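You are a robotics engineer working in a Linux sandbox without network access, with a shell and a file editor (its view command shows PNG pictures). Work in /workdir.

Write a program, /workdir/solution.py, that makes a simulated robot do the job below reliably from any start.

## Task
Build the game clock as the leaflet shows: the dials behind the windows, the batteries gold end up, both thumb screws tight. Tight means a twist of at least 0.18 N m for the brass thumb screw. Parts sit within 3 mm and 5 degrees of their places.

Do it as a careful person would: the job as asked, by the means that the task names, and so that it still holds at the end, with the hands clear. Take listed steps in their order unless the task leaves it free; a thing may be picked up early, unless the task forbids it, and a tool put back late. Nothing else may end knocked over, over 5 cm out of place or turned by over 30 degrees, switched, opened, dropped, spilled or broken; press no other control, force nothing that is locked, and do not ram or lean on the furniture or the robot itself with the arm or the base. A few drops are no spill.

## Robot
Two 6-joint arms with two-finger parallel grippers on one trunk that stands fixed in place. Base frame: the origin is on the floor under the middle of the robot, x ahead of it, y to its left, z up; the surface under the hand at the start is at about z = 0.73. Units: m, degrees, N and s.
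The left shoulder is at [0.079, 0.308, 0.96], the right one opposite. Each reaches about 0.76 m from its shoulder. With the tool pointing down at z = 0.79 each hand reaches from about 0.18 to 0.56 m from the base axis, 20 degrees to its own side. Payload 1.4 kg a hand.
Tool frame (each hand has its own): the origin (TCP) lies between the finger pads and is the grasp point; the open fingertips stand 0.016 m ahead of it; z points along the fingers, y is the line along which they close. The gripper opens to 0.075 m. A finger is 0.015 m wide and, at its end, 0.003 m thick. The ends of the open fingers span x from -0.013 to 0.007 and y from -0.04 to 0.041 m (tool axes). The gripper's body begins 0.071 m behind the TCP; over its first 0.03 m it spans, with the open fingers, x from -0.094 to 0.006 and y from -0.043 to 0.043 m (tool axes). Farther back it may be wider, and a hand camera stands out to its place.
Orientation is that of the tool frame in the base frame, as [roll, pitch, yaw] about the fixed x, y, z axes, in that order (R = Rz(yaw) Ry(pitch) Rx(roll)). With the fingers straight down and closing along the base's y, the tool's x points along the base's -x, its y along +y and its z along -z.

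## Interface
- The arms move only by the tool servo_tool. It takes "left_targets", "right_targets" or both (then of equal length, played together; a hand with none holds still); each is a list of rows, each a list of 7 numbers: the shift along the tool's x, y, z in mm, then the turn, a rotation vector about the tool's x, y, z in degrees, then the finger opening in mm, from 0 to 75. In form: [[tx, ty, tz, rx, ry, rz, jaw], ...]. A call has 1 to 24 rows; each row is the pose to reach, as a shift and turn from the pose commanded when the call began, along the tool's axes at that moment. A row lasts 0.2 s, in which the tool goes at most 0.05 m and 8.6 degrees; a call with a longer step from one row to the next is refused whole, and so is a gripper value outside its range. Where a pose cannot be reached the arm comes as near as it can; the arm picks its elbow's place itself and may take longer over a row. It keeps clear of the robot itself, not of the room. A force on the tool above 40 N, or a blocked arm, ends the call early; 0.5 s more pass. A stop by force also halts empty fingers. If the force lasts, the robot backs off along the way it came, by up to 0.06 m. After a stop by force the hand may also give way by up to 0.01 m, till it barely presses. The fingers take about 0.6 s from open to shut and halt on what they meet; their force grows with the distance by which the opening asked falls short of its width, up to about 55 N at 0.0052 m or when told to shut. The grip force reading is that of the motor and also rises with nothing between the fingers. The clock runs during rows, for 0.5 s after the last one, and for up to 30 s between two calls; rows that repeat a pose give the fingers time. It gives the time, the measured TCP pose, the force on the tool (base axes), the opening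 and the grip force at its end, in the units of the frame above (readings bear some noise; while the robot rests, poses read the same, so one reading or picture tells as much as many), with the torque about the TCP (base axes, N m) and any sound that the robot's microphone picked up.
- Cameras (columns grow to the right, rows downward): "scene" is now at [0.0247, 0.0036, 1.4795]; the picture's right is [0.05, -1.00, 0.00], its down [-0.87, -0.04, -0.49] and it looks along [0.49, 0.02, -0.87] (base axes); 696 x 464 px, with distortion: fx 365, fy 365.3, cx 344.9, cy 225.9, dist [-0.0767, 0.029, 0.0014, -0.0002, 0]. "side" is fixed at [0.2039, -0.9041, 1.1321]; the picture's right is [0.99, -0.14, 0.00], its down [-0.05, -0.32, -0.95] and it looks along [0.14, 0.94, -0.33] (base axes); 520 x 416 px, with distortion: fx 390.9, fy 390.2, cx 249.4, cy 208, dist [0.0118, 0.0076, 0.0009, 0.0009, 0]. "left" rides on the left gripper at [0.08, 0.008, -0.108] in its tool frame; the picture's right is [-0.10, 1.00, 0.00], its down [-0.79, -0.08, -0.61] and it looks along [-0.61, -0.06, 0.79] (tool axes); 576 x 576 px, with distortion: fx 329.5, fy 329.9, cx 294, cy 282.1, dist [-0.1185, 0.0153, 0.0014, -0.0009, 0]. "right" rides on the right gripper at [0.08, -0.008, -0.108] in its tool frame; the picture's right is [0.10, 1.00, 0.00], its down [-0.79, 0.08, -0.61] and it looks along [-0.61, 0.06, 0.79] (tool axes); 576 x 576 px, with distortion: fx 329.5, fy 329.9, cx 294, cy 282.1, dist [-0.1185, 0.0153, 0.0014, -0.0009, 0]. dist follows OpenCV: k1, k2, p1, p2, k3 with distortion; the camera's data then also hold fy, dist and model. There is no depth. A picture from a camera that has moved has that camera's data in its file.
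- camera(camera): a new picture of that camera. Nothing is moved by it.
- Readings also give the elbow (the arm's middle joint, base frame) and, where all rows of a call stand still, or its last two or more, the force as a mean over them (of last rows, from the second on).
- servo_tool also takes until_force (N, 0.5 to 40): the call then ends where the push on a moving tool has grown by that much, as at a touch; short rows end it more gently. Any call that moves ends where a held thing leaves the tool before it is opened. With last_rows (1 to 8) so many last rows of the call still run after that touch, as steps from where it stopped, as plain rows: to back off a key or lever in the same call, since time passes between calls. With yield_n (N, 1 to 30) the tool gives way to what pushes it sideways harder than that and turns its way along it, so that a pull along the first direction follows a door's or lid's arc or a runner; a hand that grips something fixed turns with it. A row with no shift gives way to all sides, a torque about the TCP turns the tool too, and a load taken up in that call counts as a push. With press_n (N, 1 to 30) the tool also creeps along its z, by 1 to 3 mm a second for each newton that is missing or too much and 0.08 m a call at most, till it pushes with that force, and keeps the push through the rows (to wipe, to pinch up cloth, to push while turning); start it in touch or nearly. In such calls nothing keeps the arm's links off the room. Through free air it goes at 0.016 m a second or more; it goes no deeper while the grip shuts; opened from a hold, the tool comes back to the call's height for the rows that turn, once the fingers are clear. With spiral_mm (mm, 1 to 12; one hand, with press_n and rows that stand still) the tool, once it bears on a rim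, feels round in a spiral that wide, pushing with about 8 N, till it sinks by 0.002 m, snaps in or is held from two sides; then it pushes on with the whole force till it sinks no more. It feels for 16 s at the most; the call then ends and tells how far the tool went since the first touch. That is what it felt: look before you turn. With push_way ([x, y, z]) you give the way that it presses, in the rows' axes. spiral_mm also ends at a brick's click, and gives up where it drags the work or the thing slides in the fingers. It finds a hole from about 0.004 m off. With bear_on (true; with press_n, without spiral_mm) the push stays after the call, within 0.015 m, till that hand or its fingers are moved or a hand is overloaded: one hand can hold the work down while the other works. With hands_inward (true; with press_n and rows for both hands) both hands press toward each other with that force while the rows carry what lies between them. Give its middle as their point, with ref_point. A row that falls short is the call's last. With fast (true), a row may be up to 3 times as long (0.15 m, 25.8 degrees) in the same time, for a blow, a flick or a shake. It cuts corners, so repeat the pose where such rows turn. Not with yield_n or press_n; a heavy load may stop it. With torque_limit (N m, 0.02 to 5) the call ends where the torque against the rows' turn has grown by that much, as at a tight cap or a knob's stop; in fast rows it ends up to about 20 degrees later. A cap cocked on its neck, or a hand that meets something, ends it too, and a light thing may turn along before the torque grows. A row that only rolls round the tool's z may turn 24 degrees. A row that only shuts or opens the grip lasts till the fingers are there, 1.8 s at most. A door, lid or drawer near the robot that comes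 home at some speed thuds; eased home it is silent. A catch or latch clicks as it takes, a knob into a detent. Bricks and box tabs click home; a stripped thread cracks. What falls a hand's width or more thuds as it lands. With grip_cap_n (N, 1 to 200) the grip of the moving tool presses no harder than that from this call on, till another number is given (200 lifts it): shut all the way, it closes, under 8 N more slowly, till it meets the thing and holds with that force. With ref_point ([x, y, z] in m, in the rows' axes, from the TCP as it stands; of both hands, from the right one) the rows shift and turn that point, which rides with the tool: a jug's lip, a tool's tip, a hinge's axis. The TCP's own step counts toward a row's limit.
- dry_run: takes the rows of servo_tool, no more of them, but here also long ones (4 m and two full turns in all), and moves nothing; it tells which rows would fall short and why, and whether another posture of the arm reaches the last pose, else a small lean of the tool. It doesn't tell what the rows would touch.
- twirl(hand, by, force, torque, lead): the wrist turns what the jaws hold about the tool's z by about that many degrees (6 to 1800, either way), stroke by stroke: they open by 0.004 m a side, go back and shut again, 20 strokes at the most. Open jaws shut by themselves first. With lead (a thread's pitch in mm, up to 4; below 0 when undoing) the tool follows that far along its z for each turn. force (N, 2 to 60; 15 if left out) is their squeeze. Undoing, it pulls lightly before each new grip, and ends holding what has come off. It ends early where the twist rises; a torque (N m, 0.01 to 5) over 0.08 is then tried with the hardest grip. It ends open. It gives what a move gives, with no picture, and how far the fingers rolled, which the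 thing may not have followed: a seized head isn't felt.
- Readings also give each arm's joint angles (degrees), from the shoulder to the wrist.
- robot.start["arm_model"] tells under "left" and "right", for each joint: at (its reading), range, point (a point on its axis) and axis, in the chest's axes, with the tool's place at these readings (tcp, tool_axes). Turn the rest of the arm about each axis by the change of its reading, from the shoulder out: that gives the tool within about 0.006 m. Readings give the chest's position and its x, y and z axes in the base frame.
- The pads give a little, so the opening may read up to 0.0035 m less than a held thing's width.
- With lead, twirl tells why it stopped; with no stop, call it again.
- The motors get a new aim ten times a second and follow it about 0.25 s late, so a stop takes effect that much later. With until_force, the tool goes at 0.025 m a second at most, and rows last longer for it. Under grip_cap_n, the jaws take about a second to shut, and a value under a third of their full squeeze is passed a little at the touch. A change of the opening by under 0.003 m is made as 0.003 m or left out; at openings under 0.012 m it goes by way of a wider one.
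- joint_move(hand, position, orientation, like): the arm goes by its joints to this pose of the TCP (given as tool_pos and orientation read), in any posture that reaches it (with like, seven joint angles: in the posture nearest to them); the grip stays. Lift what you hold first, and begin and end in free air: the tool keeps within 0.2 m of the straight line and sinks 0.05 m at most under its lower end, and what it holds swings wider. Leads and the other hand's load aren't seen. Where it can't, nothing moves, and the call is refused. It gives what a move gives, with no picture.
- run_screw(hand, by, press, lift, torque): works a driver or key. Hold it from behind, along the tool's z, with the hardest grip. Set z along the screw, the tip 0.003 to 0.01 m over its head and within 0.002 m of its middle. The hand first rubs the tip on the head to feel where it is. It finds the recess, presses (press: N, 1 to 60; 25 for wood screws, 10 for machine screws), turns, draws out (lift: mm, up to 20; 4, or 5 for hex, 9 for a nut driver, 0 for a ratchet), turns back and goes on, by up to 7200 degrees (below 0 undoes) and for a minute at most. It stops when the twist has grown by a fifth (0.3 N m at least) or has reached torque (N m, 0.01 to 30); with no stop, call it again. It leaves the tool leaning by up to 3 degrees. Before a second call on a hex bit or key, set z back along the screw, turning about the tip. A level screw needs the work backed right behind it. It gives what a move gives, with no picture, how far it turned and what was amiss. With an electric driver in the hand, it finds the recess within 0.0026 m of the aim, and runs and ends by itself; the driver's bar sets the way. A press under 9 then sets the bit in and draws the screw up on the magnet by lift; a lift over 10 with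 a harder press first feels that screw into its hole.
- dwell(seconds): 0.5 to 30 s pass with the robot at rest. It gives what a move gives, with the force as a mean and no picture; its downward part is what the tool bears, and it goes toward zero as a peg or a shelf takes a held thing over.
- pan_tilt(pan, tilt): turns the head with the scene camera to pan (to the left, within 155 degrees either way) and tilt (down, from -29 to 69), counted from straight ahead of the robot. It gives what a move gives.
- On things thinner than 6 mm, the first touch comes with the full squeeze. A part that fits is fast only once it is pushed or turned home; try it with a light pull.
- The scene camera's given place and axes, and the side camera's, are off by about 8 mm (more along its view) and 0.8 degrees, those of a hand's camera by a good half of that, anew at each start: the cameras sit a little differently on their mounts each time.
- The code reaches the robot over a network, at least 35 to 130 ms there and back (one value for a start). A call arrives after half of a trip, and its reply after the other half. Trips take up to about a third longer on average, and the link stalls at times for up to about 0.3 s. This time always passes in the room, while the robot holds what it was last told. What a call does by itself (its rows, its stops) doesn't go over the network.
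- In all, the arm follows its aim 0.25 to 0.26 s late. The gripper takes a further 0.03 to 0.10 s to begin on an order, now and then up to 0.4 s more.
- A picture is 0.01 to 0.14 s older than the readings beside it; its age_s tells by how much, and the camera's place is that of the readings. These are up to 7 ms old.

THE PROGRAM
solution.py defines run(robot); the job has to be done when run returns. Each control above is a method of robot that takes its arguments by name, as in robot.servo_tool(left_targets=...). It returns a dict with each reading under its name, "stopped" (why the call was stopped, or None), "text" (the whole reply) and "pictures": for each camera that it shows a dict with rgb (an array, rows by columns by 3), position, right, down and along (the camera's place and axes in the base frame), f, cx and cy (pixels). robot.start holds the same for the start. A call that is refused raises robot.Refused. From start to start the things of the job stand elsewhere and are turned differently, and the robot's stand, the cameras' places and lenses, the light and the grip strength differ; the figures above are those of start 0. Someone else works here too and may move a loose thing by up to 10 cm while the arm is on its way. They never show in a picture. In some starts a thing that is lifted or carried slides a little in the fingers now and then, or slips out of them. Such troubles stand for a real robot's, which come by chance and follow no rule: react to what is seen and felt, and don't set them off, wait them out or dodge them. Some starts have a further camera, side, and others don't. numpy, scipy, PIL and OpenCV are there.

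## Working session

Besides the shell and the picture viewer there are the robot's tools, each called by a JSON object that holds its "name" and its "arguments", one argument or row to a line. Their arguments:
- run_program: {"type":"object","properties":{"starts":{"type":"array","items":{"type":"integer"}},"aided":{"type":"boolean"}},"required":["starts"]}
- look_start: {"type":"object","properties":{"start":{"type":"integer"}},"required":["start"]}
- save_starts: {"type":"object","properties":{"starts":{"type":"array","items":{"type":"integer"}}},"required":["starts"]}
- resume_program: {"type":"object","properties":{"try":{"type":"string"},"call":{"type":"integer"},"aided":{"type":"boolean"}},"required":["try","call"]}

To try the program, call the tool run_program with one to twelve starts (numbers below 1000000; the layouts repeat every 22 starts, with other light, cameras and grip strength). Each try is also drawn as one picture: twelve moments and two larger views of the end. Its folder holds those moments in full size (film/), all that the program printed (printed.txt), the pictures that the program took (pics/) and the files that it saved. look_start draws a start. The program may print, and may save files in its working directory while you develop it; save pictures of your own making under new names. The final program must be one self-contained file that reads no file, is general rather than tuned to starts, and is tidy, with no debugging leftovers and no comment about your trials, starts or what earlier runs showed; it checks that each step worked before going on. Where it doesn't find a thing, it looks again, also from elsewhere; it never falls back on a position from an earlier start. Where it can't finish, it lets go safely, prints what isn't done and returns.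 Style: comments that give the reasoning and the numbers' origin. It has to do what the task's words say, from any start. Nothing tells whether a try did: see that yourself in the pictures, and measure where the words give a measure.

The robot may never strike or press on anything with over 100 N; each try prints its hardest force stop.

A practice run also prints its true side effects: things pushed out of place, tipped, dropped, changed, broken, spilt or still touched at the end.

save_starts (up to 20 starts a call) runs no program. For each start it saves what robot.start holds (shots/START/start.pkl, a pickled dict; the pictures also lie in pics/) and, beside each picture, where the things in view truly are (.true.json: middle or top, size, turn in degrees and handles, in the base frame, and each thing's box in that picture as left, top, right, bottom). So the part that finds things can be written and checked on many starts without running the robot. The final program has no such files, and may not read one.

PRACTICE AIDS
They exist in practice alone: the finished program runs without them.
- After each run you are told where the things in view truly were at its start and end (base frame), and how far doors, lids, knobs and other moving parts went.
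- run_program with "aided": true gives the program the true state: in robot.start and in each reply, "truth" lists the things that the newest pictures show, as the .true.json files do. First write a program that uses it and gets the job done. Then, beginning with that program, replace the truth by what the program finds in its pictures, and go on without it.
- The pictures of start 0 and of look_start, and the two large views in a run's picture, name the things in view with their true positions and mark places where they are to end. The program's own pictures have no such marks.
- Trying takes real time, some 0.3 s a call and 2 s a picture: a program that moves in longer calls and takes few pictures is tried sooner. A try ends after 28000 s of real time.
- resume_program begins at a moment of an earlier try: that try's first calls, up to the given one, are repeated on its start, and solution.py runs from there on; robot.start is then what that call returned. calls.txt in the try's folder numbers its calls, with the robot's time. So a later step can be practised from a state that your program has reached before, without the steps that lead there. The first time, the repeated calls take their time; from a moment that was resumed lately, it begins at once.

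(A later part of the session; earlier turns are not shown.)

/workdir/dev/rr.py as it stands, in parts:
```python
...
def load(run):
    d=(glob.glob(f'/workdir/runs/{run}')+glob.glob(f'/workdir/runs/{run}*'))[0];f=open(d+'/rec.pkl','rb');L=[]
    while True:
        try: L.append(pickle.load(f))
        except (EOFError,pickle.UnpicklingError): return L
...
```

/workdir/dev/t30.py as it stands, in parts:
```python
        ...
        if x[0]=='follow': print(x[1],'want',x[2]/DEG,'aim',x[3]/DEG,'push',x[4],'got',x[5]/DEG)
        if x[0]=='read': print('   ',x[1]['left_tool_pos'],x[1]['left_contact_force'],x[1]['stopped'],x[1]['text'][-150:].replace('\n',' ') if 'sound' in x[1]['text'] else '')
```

```bash
cd /workdir; cut -c1-190 runs/044_start185/log.txt | sed -n '17,200p' | grep -v "  look" | head -48; cat src/45_arm.py
```

```text
   white plunger 4 [ 659. -226.  749.] yaw 16 tilt 0
== finding the case | call 53 look 14 t 108 cpu 22
facing 12.3
== choosing its place | call 53 look 14 t 108 cpu 22
site (array([0.34, 0.2 ]), -90, ['movement']) [25.  25.  83.9]
== moving the case | call 53 look 14 t 108 cpu 31
movement left cost 4.0 None tilt 10/10 skew 0 t 108.3
  miss [0.5, -0.9, -0.5, 0.2, 0.0, -0.1]
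  width 12.9 of 13.8, 61 N
  hold True False case True [-0.2, -0.3, -0.8, 0.3, 0.1, 0.3]
  hold True False case False [0.0, -0.2, -0.4, -0.1, -0.0, -0.1]
  down [-0.5, 0.3, 1.8, 0.1, 0.1, -0.1]
  put True [0.6, 0.1, -0.0, -0.1, 0.0, -0.3]
== moving the case | call 75 look 20 t 156 cpu 35
case right cost 1.2 0 tilt 50/50 skew 0 t 82.6
  anchor [5.1, 0.4, 6.0, 0.1, 0.4, -0.1]
  anchor [3.6, 0.9, 1.5, 0.0, 0.3, -0.1]
  miss [-1.6, 0.6, -0.1, -0.1, -0.2, 0.2]
  width 11.8 of 12.0, 60 N
  hold True False case True [-0.4, 0.7, 0.2, 0.9, 0.2, 0.2]
  hold True False case True [0.0, 0.1, 0.1, 0.1, -0.0, 0.0]
  down [-1.2, -1.7, -1.6, 0.0, 0.0, 0.3]
  put True [1.5, -1.5, 0.0, -0.2, 0.1, 0.2]
== the pane (part 1) | call 101 look 26 t 204 cpu 39
pane left cost 8.2 0 tilt 60/60 skew 22 t 162.6
  anchor [-0.9, -2.7, -0.2, 0.2, -0.0, -0.2]
  miss [3.3, 2.6, 1.3, -0.3, 0.3, 0.6]
  miss [0.1, -1.1, 0.9, 0.0, 0.0, -0.3]
  width 1.9 of 3.0, 60 N
  hold True False case False [0.2, 0.2, 0.2, 0.2, -0.0, 0.2]
  hold True False case False [-1.4, 0.1, -0.4, 0.1, 0.6, 0.0]
  hold False False case True [0.0, -0.0, 0.0, -0.0, -0.0, -0.0]
  hold True False case True [-1.0, -0.0, -0.2, 0.0, 0.5, -0.0]
  peck 0 mouth 92.0 drop 23.4 [0.4, 2.5, 90.7, 0.1, -0.1, 0.2]
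  peck 1 mouth 92.0 drop 23.4 [0.6, 1.8, 90.1, 0.4, -0.4, 0.1]
  hold True False case True [-0.5, -0.0, 0.1, 0.0, 0.4, 0.0]
  peck 2 mouth 92.0 drop 23.4 [0.1, 1.2, 89.4, 0.2, -0.2, 0.2]
  peck 3 mouth 92.0 drop 23.4 [0.3, 1.7, 88.4, 0.6, -0.3, -0.0]
  peck 4 mouth 92.0 drop 23.4 [3.0, -0.3, 89.6, 0.2, -1.2, 0.4]
  peck 5 mouth 92.0 drop 23.4 [-2.0, 0.8, 88.4, 0.8, -0.1, -0.1]
  hold True False case True [-1.1, 0.0, 0.0, 0.0, 0.7, 0.0]
  peck 6 mouth 92.0 drop 23.4 [-0.1, 2.0, 87.9, 0.6, -0.2, 0.0]
  peck 7 mouth 92.0 drop 23.4 [-1.2, 0.9, 87.6, 0.6, -0.4, 0.5]
  peck 8 mouth 92.0 drop 23.4 [-0.2, 1.2, 86.7, 0.4, -0.0, 0.7]
  peck 9 mouth 92.0 drop 23.4 [-0.7, 1.1, 86.0, 1.0, -0.4, 0.3]
  hold True False case False [-1.8, -0.0, -0.0, 0.0, 1.2, 0.0]
  peck 10 mouth 92.0 drop 23.4 [1.7, 0.9, 86.5, 1.1, -0.6, 0.2]
  peck 11 mouth 92.0 drop 23.4 [0.3, 1.0, 85.9, 0.8, -0.3, -0.5]
# ------------------------------------------------------------------------ model of an arm

# A finger in the tool frame (mm), measured with the other hand's camera. At each z: the x of
# its slanted far edge and its thickness; the edge near the camera runs straight along z.
FINGER = np.array([(16, -6, 2.5), (0, -19, 4.5), (-12, -30, 7), (-35, -53, 14.5), (-46, -72, 19),
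                   (-52, -94, 22), (-59, -94, 25)]) * MM
FINGER_NEAR = 6.5 * MM


def finger(z):
    return (np.interp(-z, -FINGER[:, 0], FINGER[:, k]) for k in (1, 2))


class Arm:
    """Where an arm truly is, from its readings and from the errors found so far.

    The errors come in six groups of six. For each joint: a fixed offset, sag in proportion
    to the hand's lever, play that falls to the side of the last motion, and a drift that
    takes up the rest and is forgotten as the arm moves on. Then the small displacements of
    the arm's base and of the camera on its mount.
    """
    # The pitch and the lean of the wrist give the most: 2 to 3 degrees for 0.3 m of lever.
    USUAL = np.array([[0] * 6, (0, 0.35, -0.05, 1.9, 2.7, 0), (-0.15, -0.04, 0, -0.01, -0.03, -0.04)]
                     + [[0] * 6] * 3) * DEG
    DOUBT = np.r_[np.array([0.6, 0.5, 0.6, 2.8, 2, 2.2, 0.01, 0.15, 0.15, 0.6, 0.7, 1,
                            0.03, 0.03, 0.03, 0.04, 0.04, 0.04, 0.12, 0.12, 0.12, 0.2, 0.2, 0.2]) * DEG,
                  np.sqrt(np.diag(spread(1.5, 0.2))), np.sqrt(np.diag(spread((4, 4, 6.5), 0.4)))]

    def __init__(self, name, slot, start):
        self.name, self.slots = name, slice(slot, slot + 36)
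        points = np.add(start["arm_model"][name]["point"], start["chest position"])
        self.base = pose(p=np.round((*points[0, :2], points[1, 2]), 3))
        self.errors, self.side, self.q = self.prior()[0], np.zeros(6), None
        self.read(start)
        picture = start["pictures"][name]
        axes = Rotation.from_matrix(np.c_[picture["right"], picture["down"], picture["along"]])
        self.mount = inv(chain(self.base, self.q)[-1]) @ pose(axes.as_matrix(), picture["position"])
        self.lens, self.gauged = Lens(picture), []

    def prior(self):
        """The errors' mean and covariance at the start.

        The fingertips are read to some mm though the wrist is off by degrees. So the readings
        must count from a base that is set to make up for offsets and sag as well as it can,
        over the middle of the arm's range; its displacement follows from them.
        """
        tips = pose(FLANGE[:3, :3], self.base[:3, 3] + grid((0.3, 0.44), (-0.1, 0.1), (-0.17, -0.07)))
        q = solve(self.base, tips)
        J, at_tips = jacobian(chain(self.base, q)), np.array([adjoint(inv(tip))[:3] for tip in tips])
        misses = at_tips @ np.concatenate([J, J * self.lever(q)[:, None]], 2)
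        mix = np.eye(36)
        mix[24:30, :12] = -np.linalg.lstsq(np.vstack(at_tips) @ adjoint(self.base), np.vstack(misses), rcond=None)[0]
        return (mix @ self.USUAL.ravel()).reshape(6, 6), mix * self.DOUBT ** 2 @ mix.T

    def read(self, reply):
        """Takes the motors' angles from the tool's pose, which is given more finely than they."""
        R = Rotation.from_euler("xyz", reply[self.name + "_orientation"], degrees=True).as_matrix()
        q = solve(self.base, pose(R, reply[self.name + "_tool_pos"]))
        if np.isnan(q).any():
            mirror = -1 if self.name == "left" else 1
            q = (np.delete(reply[self.name + "_joint angles"], 2) - (0, 0, 90, 90, 90, 0)) * DEG
            q *= (mirror, 1, 1, 1, -mirror, -mirror)
        self.q, self.width = q, max(reply[self.name + "_width"], 0)

    def lever(self, q):
        frames = chain(self.base, q)
        return levers(frames, apply(frames[-1], (-0.04, 0, -0.1)), -Z / 0.3)

    def bend(self, q, side):
        offset, sag, play, drift = self.errors[:4]
        return offset + sag * self.lever(q) + play * side + drift

    def frames(self, q=None, side=0):
        """The true frames at these motor angles, or as the arm stands."""
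        if q is None:
            q, side = self.q, self.side
        return chain(self.base @ nudge(self.errors[4]), q + self.bend(q, side))

    def tool(self, q=None, side=0):
        return self.frames(q, side)[-1]

    def angles(self, tool, side=0):
        """The motor angles that bring the tool to these true poses."""
        q = solve(self.base @ nudge(self.errors[4]), tool)
        known = np.nan_to_num(q)
        return q - self.bend(known - self.errors[0], side)

    def eye(self):
        return self.mount @ nudge(self.errors[5])

    def camera(self):
        return self.tool() @ self.eye()

    def sway(self, camera=False):
        """The motion of the tool or the camera, in base axes, for each of the errors."""
        J = jacobian(self.frames())
        return np.hstack([J, J * self.lever(self.q), J * self.side, J, adjoint(self.base),
                          adjoint(self.camera()) * camera])

    def mask(self, width, margin):
        """The pixels that the hand covers; below the fingers' roots nothing is of use."""
        mask = np.zeros(self.lens.size[::-1], np.uint8)
        for side in (-1, 1):
            rings = [[(x, side * (width / 2 + y), z) for x in (far, FINGER_NEAR) for y in (0, thick)]
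                     for z, far, thick in FINGER]
            rings = self.lens.project(apply(inv(self.eye()), np.array(rings))).round().astype(np.int32)
            for pair in zip(rings, rings[1:]):
                hull = cv2.convexHull(np.vstack(pair))
                cv2.fillConvexPoly(mask, hull, 1)
                cv2.polylines(mask, [hull], True, 1, 2 * margin + 1)
        root = self.lens.project(apply(inv(self.eye()), (FINGER_NEAR, 0, FINGER[-1, 0])))
        mask[int(root[1]) - 15:] = mask[:3] = mask[:, :3] = mask[:, -3:] = 1
        return mask > 0

    def finger_marks(self, T):
        """The outline of the fingertips, as marks for View.align; T is the tool in the camera."""
        z = np.linspace(14, -10, 13) * MM
        far, thick = finger(z)
        points, across = [], []
        for side in (-1, 1):
            outer = np.c_[0 * z + FINGER_NEAR, side * (self.width / 2 + thick), z]
            inner = np.c_[far, 0 * z + side * self.width / 2, z]
            tip = np.array([FINGER_NEAR, side * (self.width / 2 + FINGER[0, 2] / 2), FINGER[0, 0]])
            lines = [(outer, side * Y), (tip + np.outer(np.linspace(-0.4, 0.4, 5), Y * MM), Z)]
            for line, outward in lines + [(inner, -side * Y)] * (self.width > 0.03):
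                way = unit(np.cross(line - inv(T)[:3, 3], np.gradient(line, axis=0)))
                points.append(line)
                across.append(way * np.sign(way @ outward)[:, None])
        points = np.vstack(points)
        step = PAINT_MIX[COLOURS.index("table")] - PAINT_MIX[COLOURS.index("dark")]
        return points, np.vstack(across), step + 0 * points, np.zeros(len(points), bool)
```

```bash
cd /workdir/dev; cat > t2.py <<'E'
import sys
from rr import *
np.set_printoptions(precision=1,suppress=True,linewidth=200)
L=load(sys.argv[1]);t0,t1=float(sys.argv[2]),float(sys.argv[3]);t=0
for x in L:
    if x[0]=='read':
        t=x[2]['time_s'] if len(x)>2 else x[1]['time_s'];r=x[1]
        if t0<=t<=t1: print('read t %.1f'%t,*[(np.array(r[a+'_tool_pos'])*1000,np.array(r[a+'_joint angles']),np.array(r[a+'_contact_force'])) for a in sys.argv[4:5]],r['stopped'],r['text'][:200].replace('\n',' ') if len(sys.argv)>5 else '')
    elif x[0]=='follow' and t0<=t<=t1: print('   follow',x[1],'goal',x[2]/DEG,'aim',x[3]/DEG,'got',x[5]/DEG)
E
python t2.py 044_start181 245 272 left t | cut -c1-420
```

```text
read t 245.7 (array([620.9, 314.2, 840.4]), array([   9. ,   58. ,    0. ,   58.7,   49.7,  112. , -106.3]), array([0.2, 1.1, 1.7])) None time_s: 245.7 left_tool_pos: [0.6209, 0.3142, 0.8404] left_orientation: [172.1, -24.6, 69.2] left_contact_force: [0.2, 1.1, 1.7] left_ft_torque: [0.06, 0.05, -0.03] left_width: 0.0338 left_grip_force:
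   follow left goal [  -8.9   57.8  -31.5  -40.1   22.  -106.3] aim [  -9.1   58.8  -30.8  -40.9   21.6 -106.2] got [  -9.    58.   -31.3  -40.3   22.1 -106.2]
read t 246.8 (array([620.6, 314.8, 840.4]), array([   8.9,   58.1,    0. ,   58.5,   50. ,  112.2, -106.1]), array([ 3.8, -2.5,  4.7])) None time_s: 246.8 left_tool_pos: [0.6206, 0.3148, 0.8404] left_orientation: [172.3, -24.6, 69.3] left_contact_force: [3.8, -2.5, 4.7] left_mean force: [0.9, -0.35, 2.4] left_ft_torque: [-0.23, 0.29, 0.0] 
read t 249.8 (array([619.9, 314.2, 878.6]), array([   9. ,   56.1,    0. ,   53.4,   57.2,  112.2, -106. ]), array([-0.8,  0.6, -2.5])) None time_s: 249.8 left_tool_pos: [0.6199, 0.3142, 0.8786] left_orientation: [172.4, -24.6, 69.3] left_contact_force: [-0.8, 0.6, -2.5] left_ft_torque: [0.01, -0.03, 0.05] left_width: 0.0022 left_grip_forc
   follow left goal [  -9.    56.2  -37.2  -32.4   22.1 -106.1] aim [  -9.1   54.9  -37.6  -32.3   22.1 -105.9] got [  -9.    56.1  -36.7  -32.7   22.2 -105.9]
read t 254.4 (array([571.5, 427.5, 940.8]), array([ -2.8,  54.5,   0. ,  40.6,  73.4, 111.9, -77.3]), array([-10.7,   0.4,  -5. ])) None time_s: 254.4 left_tool_pos: [0.5715, 0.4275, 0.9408] left_orientation: [163.3, -18.2, 110.4] left_contact_force: [-10.7, 0.4, -5.0] left_ft_torque: [0.03, -0.77, 0.0] left_width: 0.0022 left_grip_for
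   follow left goal [  2.8  54.  -48.9  -8.4  22.  -77.2] aim [  3.1  54.8 -49.5  -8.1  21.9 -76.9] got [  2.9  54.6 -49.5 -16.5  21.8 -77.4]
read t 255.2 (array([571.6, 427.5, 941. ]), array([ -2.9,  54.5,   0. ,  40.6,  73.4, 111.9, -77.3]), array([-12.2,   0.2,  -5.1])) None time_s: 255.2 left_tool_pos: [0.5716, 0.4275, 0.941] left_orientation: [163.2, -18.2, 110.4] left_contact_force: [-12.2, 0.2, -5.1] left_ft_torque: [0.07, -0.76, -0.03] left_width: 0.0022 left_grip_fo
read t 256.0 (array([573. , 427. , 939.9]), array([ -2.8,  54.6,   0. ,  40.7,  72.9, 111.9, -77.5]), array([-10. ,  -0.7,  -2.6])) None time_s: 256.0 left_tool_pos: [0.573, 0.427, 0.9399] left_orientation: [163.0, -18.2, 110.3] left_contact_force: [-10.0, -0.7, -2.6] left_ft_torque: [-0.04, -0.15, 0.02] left_width: 0.0022 left_grip_fo
read t 258.4 (array([ 563.8,  419.7, 1017.8]), array([ -2. ,  45.9,   0. ,  39.7,  75.7, 111.9, -76.8]), array([ 3.8,  1.3, -1.8])) None time_s: 258.4 left_tool_pos: [0.5638, 0.4197, 1.0178] left_orientation: [155.9, -15.7, 112.3] left_contact_force: [3.8, 1.3, -1.8] left_ft_torque: [-0.02, -0.58, -0.01] left_width: 0.0022 left_grip_fo
   follow left goal [  1.9  46.3 -50.4  -7.4  21.9 -76.6] aim [  1.8  45.2 -50.9  -7.1  22.5 -76.3] got [  2.   45.8 -50.1 -14.4  21.9 -76.8]
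read t 260.9 (array([566.5, 426.7, 935.2]), array([ -2.8,  54.7,   0. ,  41.4,  74.1, 111.9, -77.3]), array([-3.9, -1.3, -2.9])) None time_s: 260.9 left_tool_pos: [0.5665, 0.4267, 0.9352] left_orientation: [164.9, -18.7, 109.9] left_contact_force: [-3.9, -1.3, -2.9] left_ft_torque: [0.01, -0.75, 0.02] left_width: 0.0022 left_grip_fo
   follow left goal [  2.9  54.  -48.8  -8.3  21.9 -77.4] aim [  3.1  54.9 -48.2  -8.   22.3 -77.8] got [  2.8  54.7 -48.6 -15.9  21.9 -77.3]
read t 261.7 (array([566. , 427.2, 934.4]), array([ -2.9,  54.7,   0. ,  41.5,  74.1, 111.9, -77.4]), array([-3.4, -0.1, -3.1])) None time_s: 261.7 left_tool_pos: [0.566, 0.4272, 0.9344] left_orientation: [165.1, -18.8, 109.8] left_contact_force: [-3.4, -0.1, -3.1] left_ft_torque: [0.04, -0.76, 0.03] left_width: 0.0022 left_grip_for
read t 262.5 (array([567.3, 426.5, 933.3]), array([ -2.8,  54.6,   0. ,  42.1,  73.4, 111.8, -77.5]), array([-10.5,   0.1,  -2.8])) None time_s: 262.5 left_tool_pos: [0.5673, 0.4265, 0.9333] left_orientation: [164.8, -18.6, 109.8] left_contact_force: [-10.5, 0.1, -2.8] left_ft_torque: [-0.03, -0.13, 0.05] left_width: 0.0022 left_grip_f
read t 264.9 (array([ 561.2,  419.7, 1011.1]), array([ -2.1,  46.1,   0. ,  40.6,  75.9, 111.8, -76.5]), array([5.7, 0.7, 0.4])) None time_s: 264.9 left_tool_pos: [0.5612, 0.4197, 1.0111] left_orientation: [157.2, -16.0, 112.2] left_contact_force: [5.7, 0.7, 0.4] left_ft_torque: [0.02, -0.65, -0.04] left_width: 0.0022 left_grip_forc
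   follow left goal [  1.9  46.  -48.4  -7.1  21.8 -76.5] aim [  1.8  44.8 -49.   -6.8  22.2 -76.2] got [  2.1  46.3 -49.7 -13.9  21.8 -76.5]
read t 267.3 (array([558.9, 426.6, 934.3]), array([ -2.8,  53.6,   0. ,  43.5,  74.5, 111.8, -77.3]), array([-8.7,  0.3, -3.4])) None time_s: 267.3 left_tool_pos: [0.5589, 0.4266, 0.9343] left_orientation: [166.3, -19.1, 109.4] left_contact_force: [-8.7, 0.3, -3.4] left_ft_torque: [-0.01, -0.59, 0.03] left_width: 0.0022 left_grip_fo
   follow left goal [  2.9  54.  -48.8  -8.3  21.9 -77.4] aim [  3.1  54.9 -48.2  -7.9  22.5 -77.8] got [  2.8  53.5 -46.3 -15.7  21.9 -77.4]
read t 268.1 (array([560.4, 426.8, 933.8]), array([ -2.8,  53.9,   0. ,  43.2,  74.3, 111.8, -77.4]), array([-9.2,  0.8, -3.9])) None time_s: 268.1 left_tool_pos: [0.5604, 0.4268, 0.9338] left_orientation: [166.1, -19.0, 109.5] left_contact_force: [-9.2, 0.8, -3.9] left_ft_torque: [-0.01, -0.66, 0.04] left_width: 0.0022 left_grip_fo
read t 268.9 (array([562.5, 426.2, 933. ]), array([ -2.8,  54.1,   0. ,  43. ,  73.9, 111.7, -77.4]), array([-0.8, -0.6, -0.8])) None time_s: 268.9 left_tool_pos: [0.5625, 0.4262, 0.933] left_orientation: [165.8, -18.8, 109.5] left_contact_force: [-0.8, -0.6, -0.8] left_ft_torque: [0.0, -0.04, -0.01] left_width: 0.0022 left_grip_for
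read t 271.3 (array([ 556. ,  419.3, 1010.2]), array([ -2.1,  45.4,   0. ,  41.9,  76.4, 111.8, -76.8]), array([ 5. ,  1.2, -1.2])) None time_s: 271.3 left_tool_pos: [0.556, 0.4193, 1.0102] left_orientation: [158.3, -16.4, 111.6] left_contact_force: [5.0, 1.2, -1.2] left_ft_torque: [0.02, -0.58, -0.04] left_width: 0.0022 left_grip_forc
   follow left goal [  1.9  45.5 -47.7  -6.5  21.7 -76.5] aim [  1.8  44.3 -48.2  -6.2  22.1 -76.2] got [  2.1  45.5 -48.3 -13.5  21.8 -76.8]
```

View /workdir/runs/044_start181/film.png

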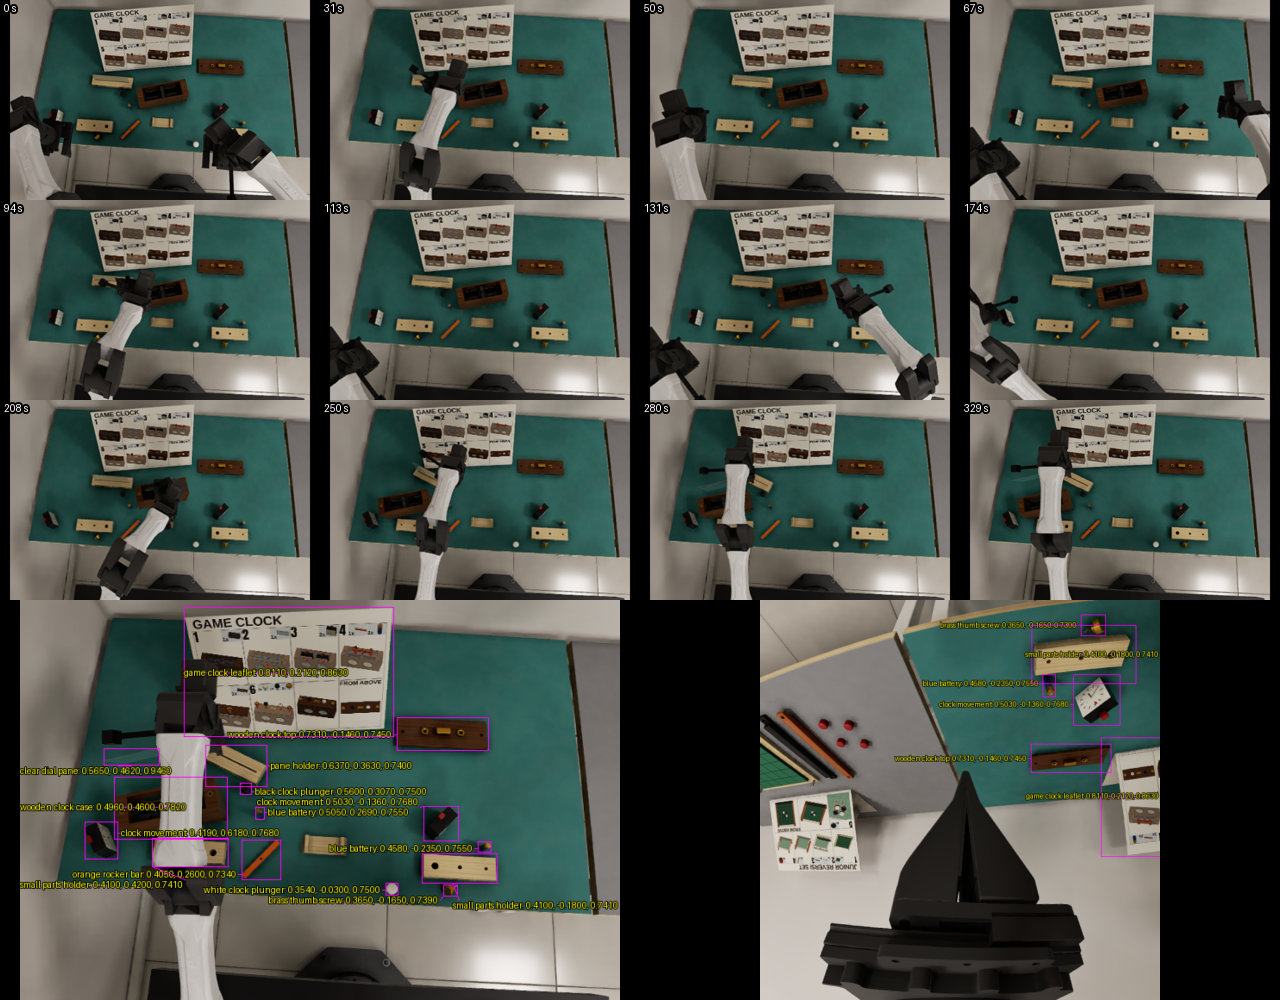

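```bash
cd /workdir/dev; cat > t3.py <<'E'
import sys
from rr import *
R=[]
for d in sorted(glob.glob('/workdir/runs/03[5-9]_*')+glob.glob('/workdir/runs/044_*')):
    if not os.path.exists(d+'/rec.pkl'): continue
    for x in load(d.split('/')[-1]):
        if x[0]=='follow': R.append((d.split('/')[-1],x[1],x[2]/DEG,x[3]/DEG,x[5]/DEG,x[6]))
pickle.dump(R,open('/tmp/follows.pkl','wb'));print(len(R))
E
python t3.py; cat > t4.py <<'E'
import pickle,numpy as np
np.set_printoptions(precision=1,suppress=True,linewidth=200)
R=pickle.load(open('/tmp/follows.pkl','rb'))
last=None
for r in R:
    s=r[2]-r[4]
    if np.abs(s).max()>2.2 and abs(r[5])<3 and np.abs(s[:5]).max()>2.2:
        k=(r[0],int(np.abs(s).argmax()))
        if k!=last: print(r[0],r[1],'goal',r[2],'short',s)
        last=k
G=np.array([r[2] for r in R]);S=np.array([r[2]-r[4] for r in R])
import matplotlib
E
python t4.py 2>&1 | grep -v -E "Traceback|File|import|Module"
```

```text
14665
035_start10 left goal [-49.3  29.7  -1.8 -27.    8.6 -86.5] short [ 0.4  0.8  1.7 -2.6 -0.9 -0.2]
035_start10 right goal [ 33.2  71.6 -46.1 -32.   65.2 -92.6] short [ 0.  -1.1  2.4 -1.7 -0.2  0. ]
035_start12 left goal [-52.4  32.3 -13.  -28.4  20.9  64.8] short [-0.1  0.3  1.4 -2.4  0.5  0.3]
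035_start14 left goal [-52.1  60.5 -52.2 -10.1  -2.9  47.8] short [-0.1 -1.1  2.5 -0.5  0.4  0.1]
035_start16 left goal [-28.6  79.6 -58.8 -18.6  35.8 -87.2] short [ 0.1 -1.   2.4 -0.8  0.   0.1]
035_start17 left goal [-19.7  64.7 -51.  -22.6  47.8  83.2] short [-0.1  1.5 -3.1  2.  -0.1  0.3]
035_start18 right goal [ 15.2  73.9 -49.9 -78.1  23.3  11.4] short [ 0.   0.5 -2.7  0.4 -0.1  0.2]
035_start21 left goal [ -7.7  62.8 -59.5  -5.4   1.6  95. ] short [-0.   0.9 -2.5  1.1 -0.  -0.1]
035_start3 left goal [-11.6  34.5  -8.9 -30.   11.8 -93.2] short [ 0.2  0.7  2.1 -3.  -0.4 -0.1]
035_start5 left goal [-21.5  52.5 -53.1 -23.   14.2  34.5] short [-0.3  0.6 -2.5  2.1  0.2  0.1]
036_start112 left goal [-53.   52.1 -52.8 -24.6  21.6 -91.7] short [-0.  -1.6  2.6 -1.7  0.   0.1]
036_start114 left goal [-62.8  40.  -12.6 -26.7  13.  -97.2] short [-0.8  0.6  0.7 -2.3 -0.7 -0.4]
036_start115 left goal [ -56.8   49.2  -23.5  -63.6   43.  -103.6] short [ 0.  -2.4 -0.1  0.3 -0.1 -0.4]
036_start115 left goal [  0.4  11.3  23.  -41.2 -17.2  90.3] short [-0.1  1.   1.9 -2.3  1.   0.1]
036_start115 right goal [ 57.8  56.9 -43.2 -46.5  18.5  26.7] short [-0.   2.3  0.2  0.5 -0.3 -0.1]
036_start115 left goal [-45.7  58.4 -60.3  -5.    2.  -75. ] short [-0.  -0.5  1.3 12.2 -0.2 -0.1]
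036_start116 left goal [-16.8  23.2   4.2 -36.2   6.5  29.8] short [-0.1  0.8  1.7 -2.2  0.2 -0.1]
036_start119 left goal [-24.2   2.5  53.8 -82.6  12.9  21.5] short [ 0.   1.2  0.2 -2.6 -0.   0.1]
036_start119 left goal [-14.5  72.6 -53.9 -44.7  57.2  60.2] short [ 0.   1.2 -2.6  2.1 -0.2  0.1]
036_start119 left goal [   8.1    8.6   38.5  -29.3  -58.2 -107.7] short [-0.3  1.   1.5 -2.3  0.4  0.2]
036_start122 left goal [-17.    0.2  44.2 -53.5  -2.1 -28.7] short [-0.1  1.   1.4 -2.3  0.3 -0.3]
036_start124 left goal [ 31.6  -2.7  58.6 -88.8   5.7  11.6] short [-0.1  1.4  0.7 -3.5 -0.1  0.1]
039_start135 left goal [-26.8  29.2  -1.8 -32.9  10.9 -92.4] short [ 0.   0.7  1.7 -2.6 -0.4 -0.1]
039_start136 left goal [-21.6  62.4 -38.5 -40.4   8.9  29.6] short [ 0.1 -1.   2.2 -1.2  0.1  0. ]
039_start136 left goal [-52.9  31.7   8.4 -57.3 -21.7 -46.3] short [-0.2  0.8  1.4 -2.4  0.2 -0.2]
039_start137 right goal [ 11.3  61.5 -33.1 -73.7  -9.2  -4.9] short [ 0.   0.2 -2.7  1.8 -0.1 -0. ]
039_start139 right goal [ 29.    2.   40.5 -45.    1.7 -89.9] short [-0.8 -0.5 -0.8 -4.3 -4.  -1. ]
039_start140 left goal [-44.7  -0.1  31.8 -40.7  -9.  -41.7] short [ 0.1  0.7  2.  -2.9 -0.  -0.2]
039_start140 right goal [ 84.4  44.5 -29.6 -29.3   2.3   4.3] short [ 0.4  0.5 -0.   1.3  2.3  0.6]
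039_start148 left goal [  1.4   4.8  35.6 -39.9 -30.7  86.4] short [-0.1  0.5  0.6 -1.   2.4  0.2]
039_start148 left goal [-33.2  63.9 -55.1 -17.8   5.2  35. ] short [ 0.1  0.5 -2.3  1.6  0.2  0. ]
039_start152 left goal [-50.4  62.3 -59.6 -27.8 -16.6 -29.7] short [-0.  -2.1  3.5 -1.6 -0.1 -0. ]
044_start181 left goal [  -8.8   56.   -37.4  -33.4   22.  -106.4] short [-0.  -3.2 -0.2  0.4  0.2  0.1]
044_start181 left goal [  2.8  54.  -48.9  -8.4  22.  -77.2] short [-0.  -0.7  0.6  8.1  0.2  0.2]
044_start183 right goal [ 68.1  64.3 -61.7 -30.   20.4  33.6] short [-0.1  1.1 -2.7  1.6  0.2  0.2]
044_start184 left goal [-45.3   0.3  32.2 -41.3  -8.5 -41.9] short [ 0.3  0.7  2.4 -3.2 -0.4 -0.4]
044_start184 right goal [ 79.3  46.5 -33.  -27.5   3.5   8.8] short [ 1.3 -0.7 -0.1  1.7  4.1 -2.6]
044_start189 left goal [-24.4  -2.8  49.4 -80.3  38.   40.5] short [ 0.3  1.5  1.9 -2.2 -0.9  0.2]
044_start189 left goal [ 11.5  52.6 -48.4 -19.5 -10.3 -26.6] short [-0.1 -0.8  2.3 -1.4  0.3  0.1]
044_start190 left goal [ 13.7  12.5  20.7 -34.3  -1.2 -42.9] short [ 0.1  1.7  1.8 -2.7 -0.1 -0.2]
044_start191 left goal [-31.8  33.3  -9.5 -26.8   7.6  92. ] short [ 0.   1.1  1.9 -2.3 -0.2 -0.1]
044_start191 left goal [-30.9  33.9  -7.  -30.    5.8  91.1] short [ 0.1  2.5  1.3 -2.2  0.8  0.1]
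044_start191 left goal [-30.2  33.4  -8.6 -28.    6.1  90.8] short [ 0.7  0.6  0.8 -0.9  2.2  0.1]
```

```bash
cd /workdir/dev; cat > t4.py <<'E'
import pickle,numpy as np
np.set_printoptions(precision=1,suppress=True,linewidth=200)
R=pickle.load(open('/tmp/follows.pkl','rb'))
seen=set();out=[]
for r in R:
    q=r[2];s=q-r[4]
    if q[3]>-17:
        k=(r[1],round(q[3]/4),round(q[4]/12),round(q[5]/15),round(q[2]/30),s[3]>3)
        if k in seen: continue
        seen.add(k);out.append((r[1],q[5],r[0],q,s))
for o in sorted(out,key=lambda o:o[:2]): print(o[0],o[2],o[3],'short4 %.1f'%o[4][3],'<<<<' if o[4][3]>3 else '')
E
python t4.py | awk '{print}' | cut -c1-100 | head -150
```

```text
left 035_start3 [  20.5   52.1  -48.9  -11.2   10.6 -104.5] short4 -0.4 
left 039_start153 [  10.4   31.3  -12.6  -14.1  -27.8 -104. ] short4 0.4 
left 039_start135 [  20.4   53.5  -51.5   -9.6   11.1 -104. ] short4 0.5 
left 035_start21 [   9.5   29.1   -8.9  -13.4  -38.6 -103.6] short4 -0.1 
left 039_start153 [   9.8   31.1  -14.5  -12.1  -27.  -103.6] short4 0.0 
left 035_start21 [   8.8   28.4   -7.3  -15.9  -37.8 -103. ] short4 -0.5 
left 044_start190 [ -44.2   49.1  -18.1  -14.4   35.4 -102.4] short4 -0.3 
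left 036_start114 [ -60.2   37.4  -21.   -16.2   10.9 -102.2] short4 0.4 
left 044_start192 [  3.5  50.7 -41.9 -13.3  19.8 -99.8] short4 0.4 
left 035_start8 [-48.7  59.3 -53.   -7.6  -1.  -99.8] short4 -0.1 
left 035_start1 [-23.5  -7.3  22.1 -12.5  49.9 -98.7] short4 0.2 
left 035_start16 [  8.   31.1 -22.   -9.8   0.8 -98.4] short4 -0.2 
left 039_start152 [  5.1  29.5 -13.4 -13.4  -0.1 -94.5] short4 0.3 
left 035_start8 [-63.2  58.5 -50.9  -5.8 -41.9 -92.3] short4 0.1 
left 035_start18 [-46.2  15.9  11.1 -14.2  18.  -92.2] short4 -0.1 
left 036_start114 [ -1.4  41.8 -30.4 -11.8   9.2 -91.9] short4 0.1 
left 035_start3 [-35.3  55.5 -42.5 -16.9   0.8 -91.8] short4 -0.4 
left 035_start16 [  1.2  44.5 -34.6 -10.6   0.5 -91.7] short4 0.2 
left 036_start114 [-64.4  37.6 -20.5 -14.6  15.6 -89.7] short4 0.6 
left 036_start114 [-65.3  41.6 -27.   -9.4  17.1 -88.9] short4 0.3 
left 035_start1 [ -9.6  39.8 -30.  -11.2  -9.1 -86.5] short4 0.3 
left 044_start191 [-33.9  29.9 -13.7 -15.7  -2.8 -85.5] short4 0.2 
left 039_start140 [-33.   36.4 -21.7  -7.2  39.9 -85.2] short4 0.6 
left 036_start114 [-68.8  46.1 -23.7 -17.   17.1 -79.2] short4 -4.1 
left 036_start114 [-70.5  45.7 -22.9 -17.   19.1 -78.1] short4 -4.3 
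left 036_start114 [-69.9  46.4 -33.2  -3.6  19.6 -78. ] short4 0.3 
left 044_start181 [  2.8  54.  -48.9  -8.4  22.  -77.2] short4 8.1 <<<<
left 044_start189 [ 30.8  56.9 -47.5  -6.8  -0.8 -76.5] short4 -0.5 
left 044_start186 [-11.1  57.1 -44.9 -15.9 -10.  -76.1] short4 0.4 
left 044_start186 [-11.3  45.3 -39.6  -9.6  -9.9 -76. ] short4 -0.0 
left 035_start16 [ 52.6  57.8 -38.4 -10.2 -53.4 -75.7] short4 -0.1 
left 036_start115 [-45.7  58.4 -60.3  -5.    2.  -75. ] short4 12.2 <<<<
left 035_start16 [ 51.8  75.4 -57.  -10.3 -53.  -73.9] short4 0.5 
left 035_start16 [ 51.7  77.3 -54.4 -14.8 -53.1 -73.5] short4 -0.6 
left 036_start115 [-51.1  49.5 -43.9 -12.6   1.9 -72. ] short4 0.3 
left 036_start114 [  1.6  39.6 -23.4 -14.4  40.6 -68. ] short4 -0.4 
left 036_start128 [-11.7  41.2 -32.2 -14.  -11.4 -64.9] short4 0.7 
left 035_start18 [-11.5  41.1 -32.  -14.4 -11.5 -64.4] short4 0.1 
left 039_start152 [  3.1  64.  -57.7 -13.9 -17.6 -62.9] short4 1.7 
left 036_start117 [-20.2   1.8  15.2 -14.9  47.  -59.5] short4 0.2 
left 035_start12 [-23.5  52.  -48.8  -9.1  -6.2 -59.3] short4 0.2 
left 036_start122 [-23.5  52.4 -49.2  -8.8  -6.  -58.7] short4 -0.5 
left 035_start16 [ 42.   48.7 -33.3 -16.5   0.2 -55.3] short4 0.3 
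left 039_start136 [-45.9  48.1 -43.6 -14.3 -18.5 -54.7] short4 -0.1 
left 044_start187 [ -6.3  56.5 -34.2  -6.4  19.8 -49.5] short4 0.2 
left 035_start8 [ 46.2  50.9 -46.1  -6.5  -0.1 -46. ] short4 -0.3 
left 035_start3 [-15.   33.9 -17.2 -15.6 -16.1 -45.6] short4 -0.2 
left 035_start10 [-49.9  55.6 -55.2  -7.2  11.3 -43.6] short4 0.9 
left 035_start5 [ 36.6  44.  -34.8 -15.9   2.6 -40.5] short4 0.8 
left 036_start121 [ 33.1  64.8 -58.2 -14.2  -4.7 -36.8] short4 0.4 
left 039_start135 [ 54.8  15.4  18.2 -12.4 -19.3 -33.1] short4 -0.1 
left 039_start140 [-13.6  32.7 -17.5 -12.3 -17.9 -32.6] short4 0.5 
left 035_start3 [-55.2  59.1 -43.5  -5.8   9.5 -31.8] short4 0.1 
left 035_start10 [ -8.9  41.3 -28.7 -12.7  -1.  -29.7] short4 -0.1 
left 039_start140 [ 16.4  39.8 -44.2 -13.8 -25.4 -28.7] short4 0.4 
left 035_start21 [ -2.9  57.5 -47.5 -11.7   1.8 -24.5] short4 0.1 
left 035_start21 [ -3.   46.6 -43.6  -4.7   1.8 -24.4] short4 -0.4 
left 036_start114 [ 25.2  35.7 -16.4 -16.   43.7 -23.2] short4 -0.1 
left 035_start18 [-18.2  64.8 -53.  -12.  -21.9 -19.7] short4 -0.2 
left 035_start14 [-23.5  32.5  -2.7 -11.3   4.6 -19.6] short4 0.5 
left 044_start184 [-70.6  63.  -29.8 -10.7   8.8 -19.6] short4 -0.2 
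left 044_start184 [-71.   66.1 -29.2 -14.4   8.6 -19.4] short4 -0.2 
left 035_start14 [-26.3  25.    8.7 -14.9   3.6 -17. ] short4 0.5 
left 035_start12 [ 38.3  26.5 -21.2 -13.7  18.8 -16.4] short4 0.2 
left 035_start1 [ -1.6  43.7 -32.3 -10.9   0.7 -14. ] short4 -0.3 
left 035_start18 [ 13.1  59.4 -46.1 -13.2  -2.1 -11.7] short4 0.7 
left 036_start114 [-51.1  44.1 -35.  -15.6  -2.7 -11.1] short4 0.2 
left 035_start14 [-19.4  34.2  -5.5  -9.2   0.9  -9. ] short4 0.6 
left 035_start3 [-30.2  12.8  26.5 -12.5   5.3  -7.1] short4 -0.1 
left 039_start140 [-66.7  49.6 -21.8  -5.9   2.4  -6.7] short4 -0.0 
left 035_start14 [-27.3  10.2  16.7  -7.6  -2.   -1.8] short4 0.5 
left 036_start115 [-42.8  51.  -54.8 -12.4   1.6  -1.7] short4 0.9 
left 035_start1 [ 30. -15.   5. -10.   0.   0.] short4 -0.2 
left 035_start1 [ 30. -15.   5. -10.   0.   0.] short4 -0.1 
left 035_start3 [ 24.   39.4 -33.9 -15.6   4.2   0.5] short4 0.5 
left 035_start14 [ 26.5  42.8 -31.3 -12.8  -1.9   1.1] short4 0.5 
left 036_start121 [ 16.8  27.8 -22.5 -14.6  -6.6   4.6] short4 0.7 
left 044_start191 [ 25.1  39.9  -3.5 -14.2  -2.8   5.9] short4 0.2 
left 039_start139 [-40.8  26.7  -0.1 -13.8  30.3   7.7] short4 -0.1 
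left 035_start20 [-18.4  59.4 -62.   -4.7   1.    7.9] short4 1.3 
left 036_start115 [-40.4  46.9 -56.9  -6.9   4.    9.3] short4 6.7 <<<<
left 044_start191 [ 69.5  55.5 -39.3  -9.1  -1.7  10.9] short4 0.4 
left 035_start3 [44.7 26.3  0.2 -7.3 -3.4 13.2] short4 0.3 
left 035_start3 [ 44.1  46.2 -16.  -10.9  -3.8  13.6] short4 0.0 
left 036_start124 [ 29.4  23.1  -0.5 -14.5  -4.3  15.4] short4 0.7 
left 044_start187 [ 51.3  21.9 -22.6 -12.4 -13.7  17.2] short4 -0.2 
left 039_start135 [ 43.4  45.6 -19.2 -15.4  -3.1  18.1] short4 -0.4 
left 039_start140 [-17.1  21.5  11.6 -14.5  -6.7  18.9] short4 0.6 
left 039_start140 [  3.5  37.3 -52.  -16.5   3.6  19. ] short4 0.3 
left 044_start182 [ 37.   54.5 -52.8 -11.    5.2  20.4] short4 0.9 
left 039_start148 [ 32.7  62.8 -55.2 -14.4  17.9  21.4] short4 -1.7 
left 039_start140 [-21.7   6.1  25.7 -14.1  -8.4  22.9] short4 0.2 
left 035_start1 [ 19.3  44.1 -27.  -16.6   1.2  24.8] short4 -0.4 
left 036_start112 [-33.7  24.7   0.  -14.7  -9.5  32.5] short4 0.3 
left 036_start112 [-33.5  24.4  -1.7 -13.   -9.2  32.5] short4 -0.2 
left 036_start115 [ 26.6  48.3 -43.5 -12.7   2.6  33.8] short4 0.5 
left 036_start122 [ 13.7  24.  -11.1 -13.8  -0.4  33.8] short4 -0.0 
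left 035_start16 [-33.1  50.7 -46.  -13.6   6.   35.2] short4 0.3 
left 039_start153 [ 28.5  52.2 -25.6  -8.  -14.7  36.6] short4 0.2 
left 039_start153 [ 27.8  70.4 -37.9 -14.1 -15.1  38.2] short4 0.5 
left 039_start153 [ 27.8  67.5 -38.8 -10.4 -15.   38.3] short4 0.2 
left 035_start20 [-40.4  53.6 -38.1 -13.3  -0.4  41.8] short4 0.7 
left 035_start20 [-40.6  53.8 -36.6 -14.1  -0.6  42.1] short4 0.6 
left 035_start1 [-43.1  30.6 -13.9 -16.2   0.6  43. ] short4 0.5 
left 039_start153 [ 22.3  42.  -33.   -8.   -1.7  44.9] short4 -0.3 
left 035_start14 [-52.1  60.5 -52.2 -10.1  -2.9  47.8] short4 -0.5 
left 036_start119 [ -7.   68.  -47.1 -15.1  -2.7  49.6] short4 0.6 
left 036_start110 [-37.   50.  -45.7 -10.9   6.7  50.1] short4 0.6 
left 036_start110 [-37.   50.7 -49.1  -8.5   7.1  50.2] short4 0.4 
left 036_start119 [ -7.4  61.6 -51.4  -6.6  -1.5  52. ] short4 0.3 
left 036_start122 [ 33.   36.6   8.  -11.2 -55.9  52.6] short4 0.5 
left 039_start153 [  7.7  60.8 -40.3 -13.6 -29.6  54.4] short4 0.8 
left 035_start18 [-25.2  27.  -12.8 -13.5  -2.9  56.4] short4 0.1 
left 035_start14 [  5.8  40.8 -30.6 -12.8  -2.3  59.7] short4 0.2 
left 044_start191 [ 59.   60.1 -36.7  -9.1 -31.5  60.3] short4 -0.1 
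left 036_start121 [-15.7  43.8 -40.5 -11.6  18.6  64.3] short4 -0.4 
left 035_start8 [ 15.3  57.2 -19.1 -14.3 -59.7  64.3] short4 0.1 
left 036_start114 [-38.5  25.3  -6.   -9.4 -18.3  64.6] short4 0.0 
left 044_start191 [-10.4  36.  -26.4  -4.8 -23.3  64.6] short4 0.4 
left 039_start147 [ 58.4  54.4 -28.9 -15.9 -28.4  65.9] short4 0.3 
left 035_start10 [ -1.9  35.4 -23.4 -15.    3.1  66.2] short4 0.5 
left 044_start190 [ -6.8  43.   -0.8 -16.8 -13.8  66.8] short4 -0.2 
left 036_start114 [-42.1  42.9 -29.8  -3.5 -19.9  68.7] short4 0.4 
left 036_start114 [-41.8  42.4 -18.  -16.4 -22.   70.5] short4 -1.6 
left 036_start114 [-41.8  41.6 -21.1 -12.4 -22.   70.5] short4 0.6 
left 036_start114 [-41.8  42.  -25.7  -8.8 -21.   70.9] short4 -0.5 
left 035_start12 [-56.1  49.9 -46.7 -16.2  -8.7  71.4] short4 -0.3 
left 039_start153 [ 15.3  41.1 -25.6 -11.6 -17.1  71.6] short4 0.4 
left 039_start140 [ 22.3  43.3 -36.3 -12.5   9.   73.7] short4 -0.1 
left 035_start8 [ 21.8  42.4 -33.9 -11.3  -0.6  74.5] short4 -0.0 
left 039_start149 [-11.8  37.5 -21.8 -15.4  -2.1  77.5] short4 0.5 
left 039_start136 [  9.3  45.2 -39.3  -8.1   9.2  77.8] short4 0.4 
left 044_start188 [-51.   35.7 -23.1 -16.8  21.6  79.2] short4 0.7 
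left 044_start191 [-26.4  59.6 -55.  -11.9  28.6  80.1] short4 0.5 
left 039_start133 [ 15.7  34.2 -28.5 -13.4 -43.   83. ] short4 0.5 
left 044_start182 [-31.9  50.8 -41.4 -11.1  19.5  83.6] short4 0.2 
left 036_start119 [-24.3  51.1 -39.7 -10.1   1.1  84.1] short4 -0.2 
left 044_start182 [ 22.6  55.6 -48.6 -15.2 -16.1  85.4] short4 0.6 
left 035_start18 [-24.   22.   -5.8 -15.7  -2.6  85.4] short4 0.1 
left 039_start152 [-13.   42.6 -30.4  -9.6  -0.1  92.9] short4 -0.1 
left 039_start152 [-13.6  54.3 -35.4 -16.4  -0.3  93.3] short4 0.4 
left 044_start191 [-31.8  32.7 -31.7  -4.6   7.7  93.3] short4 0.4 
left 035_start10 [ -1.2  53.4 -50.6  -5.1 -10.8  93.4] short4 -0.0 
left 036_start115 [ -0.2  34.3 -29.3 -11.4  12.6  94. ] short4 -0.8 
left 035_start21 [ -7.7  62.8 -59.5  -5.4   1.6  95. ] short4 1.1 
left 035_start21 [ 11.9  35.5  -0.6 -13.4  -2.6  95.1] short4 -0.3 
left 039_start133 [-26.5  50.1 -38.  -11.6   0.4  98.2] short4 0.0 
left 039_start153 [ -7.8  61.  -56.1  -6.8   1.8  99.4] short4 0.5 
left 039_start135 [  0.3  36.  -23.7 -15.8   1.2 100. ] short4 1.0 
left 036_start117 [ -1.2  29.5 -32.6 -13.6 -42.8 103.2] short4 -0.4 
```

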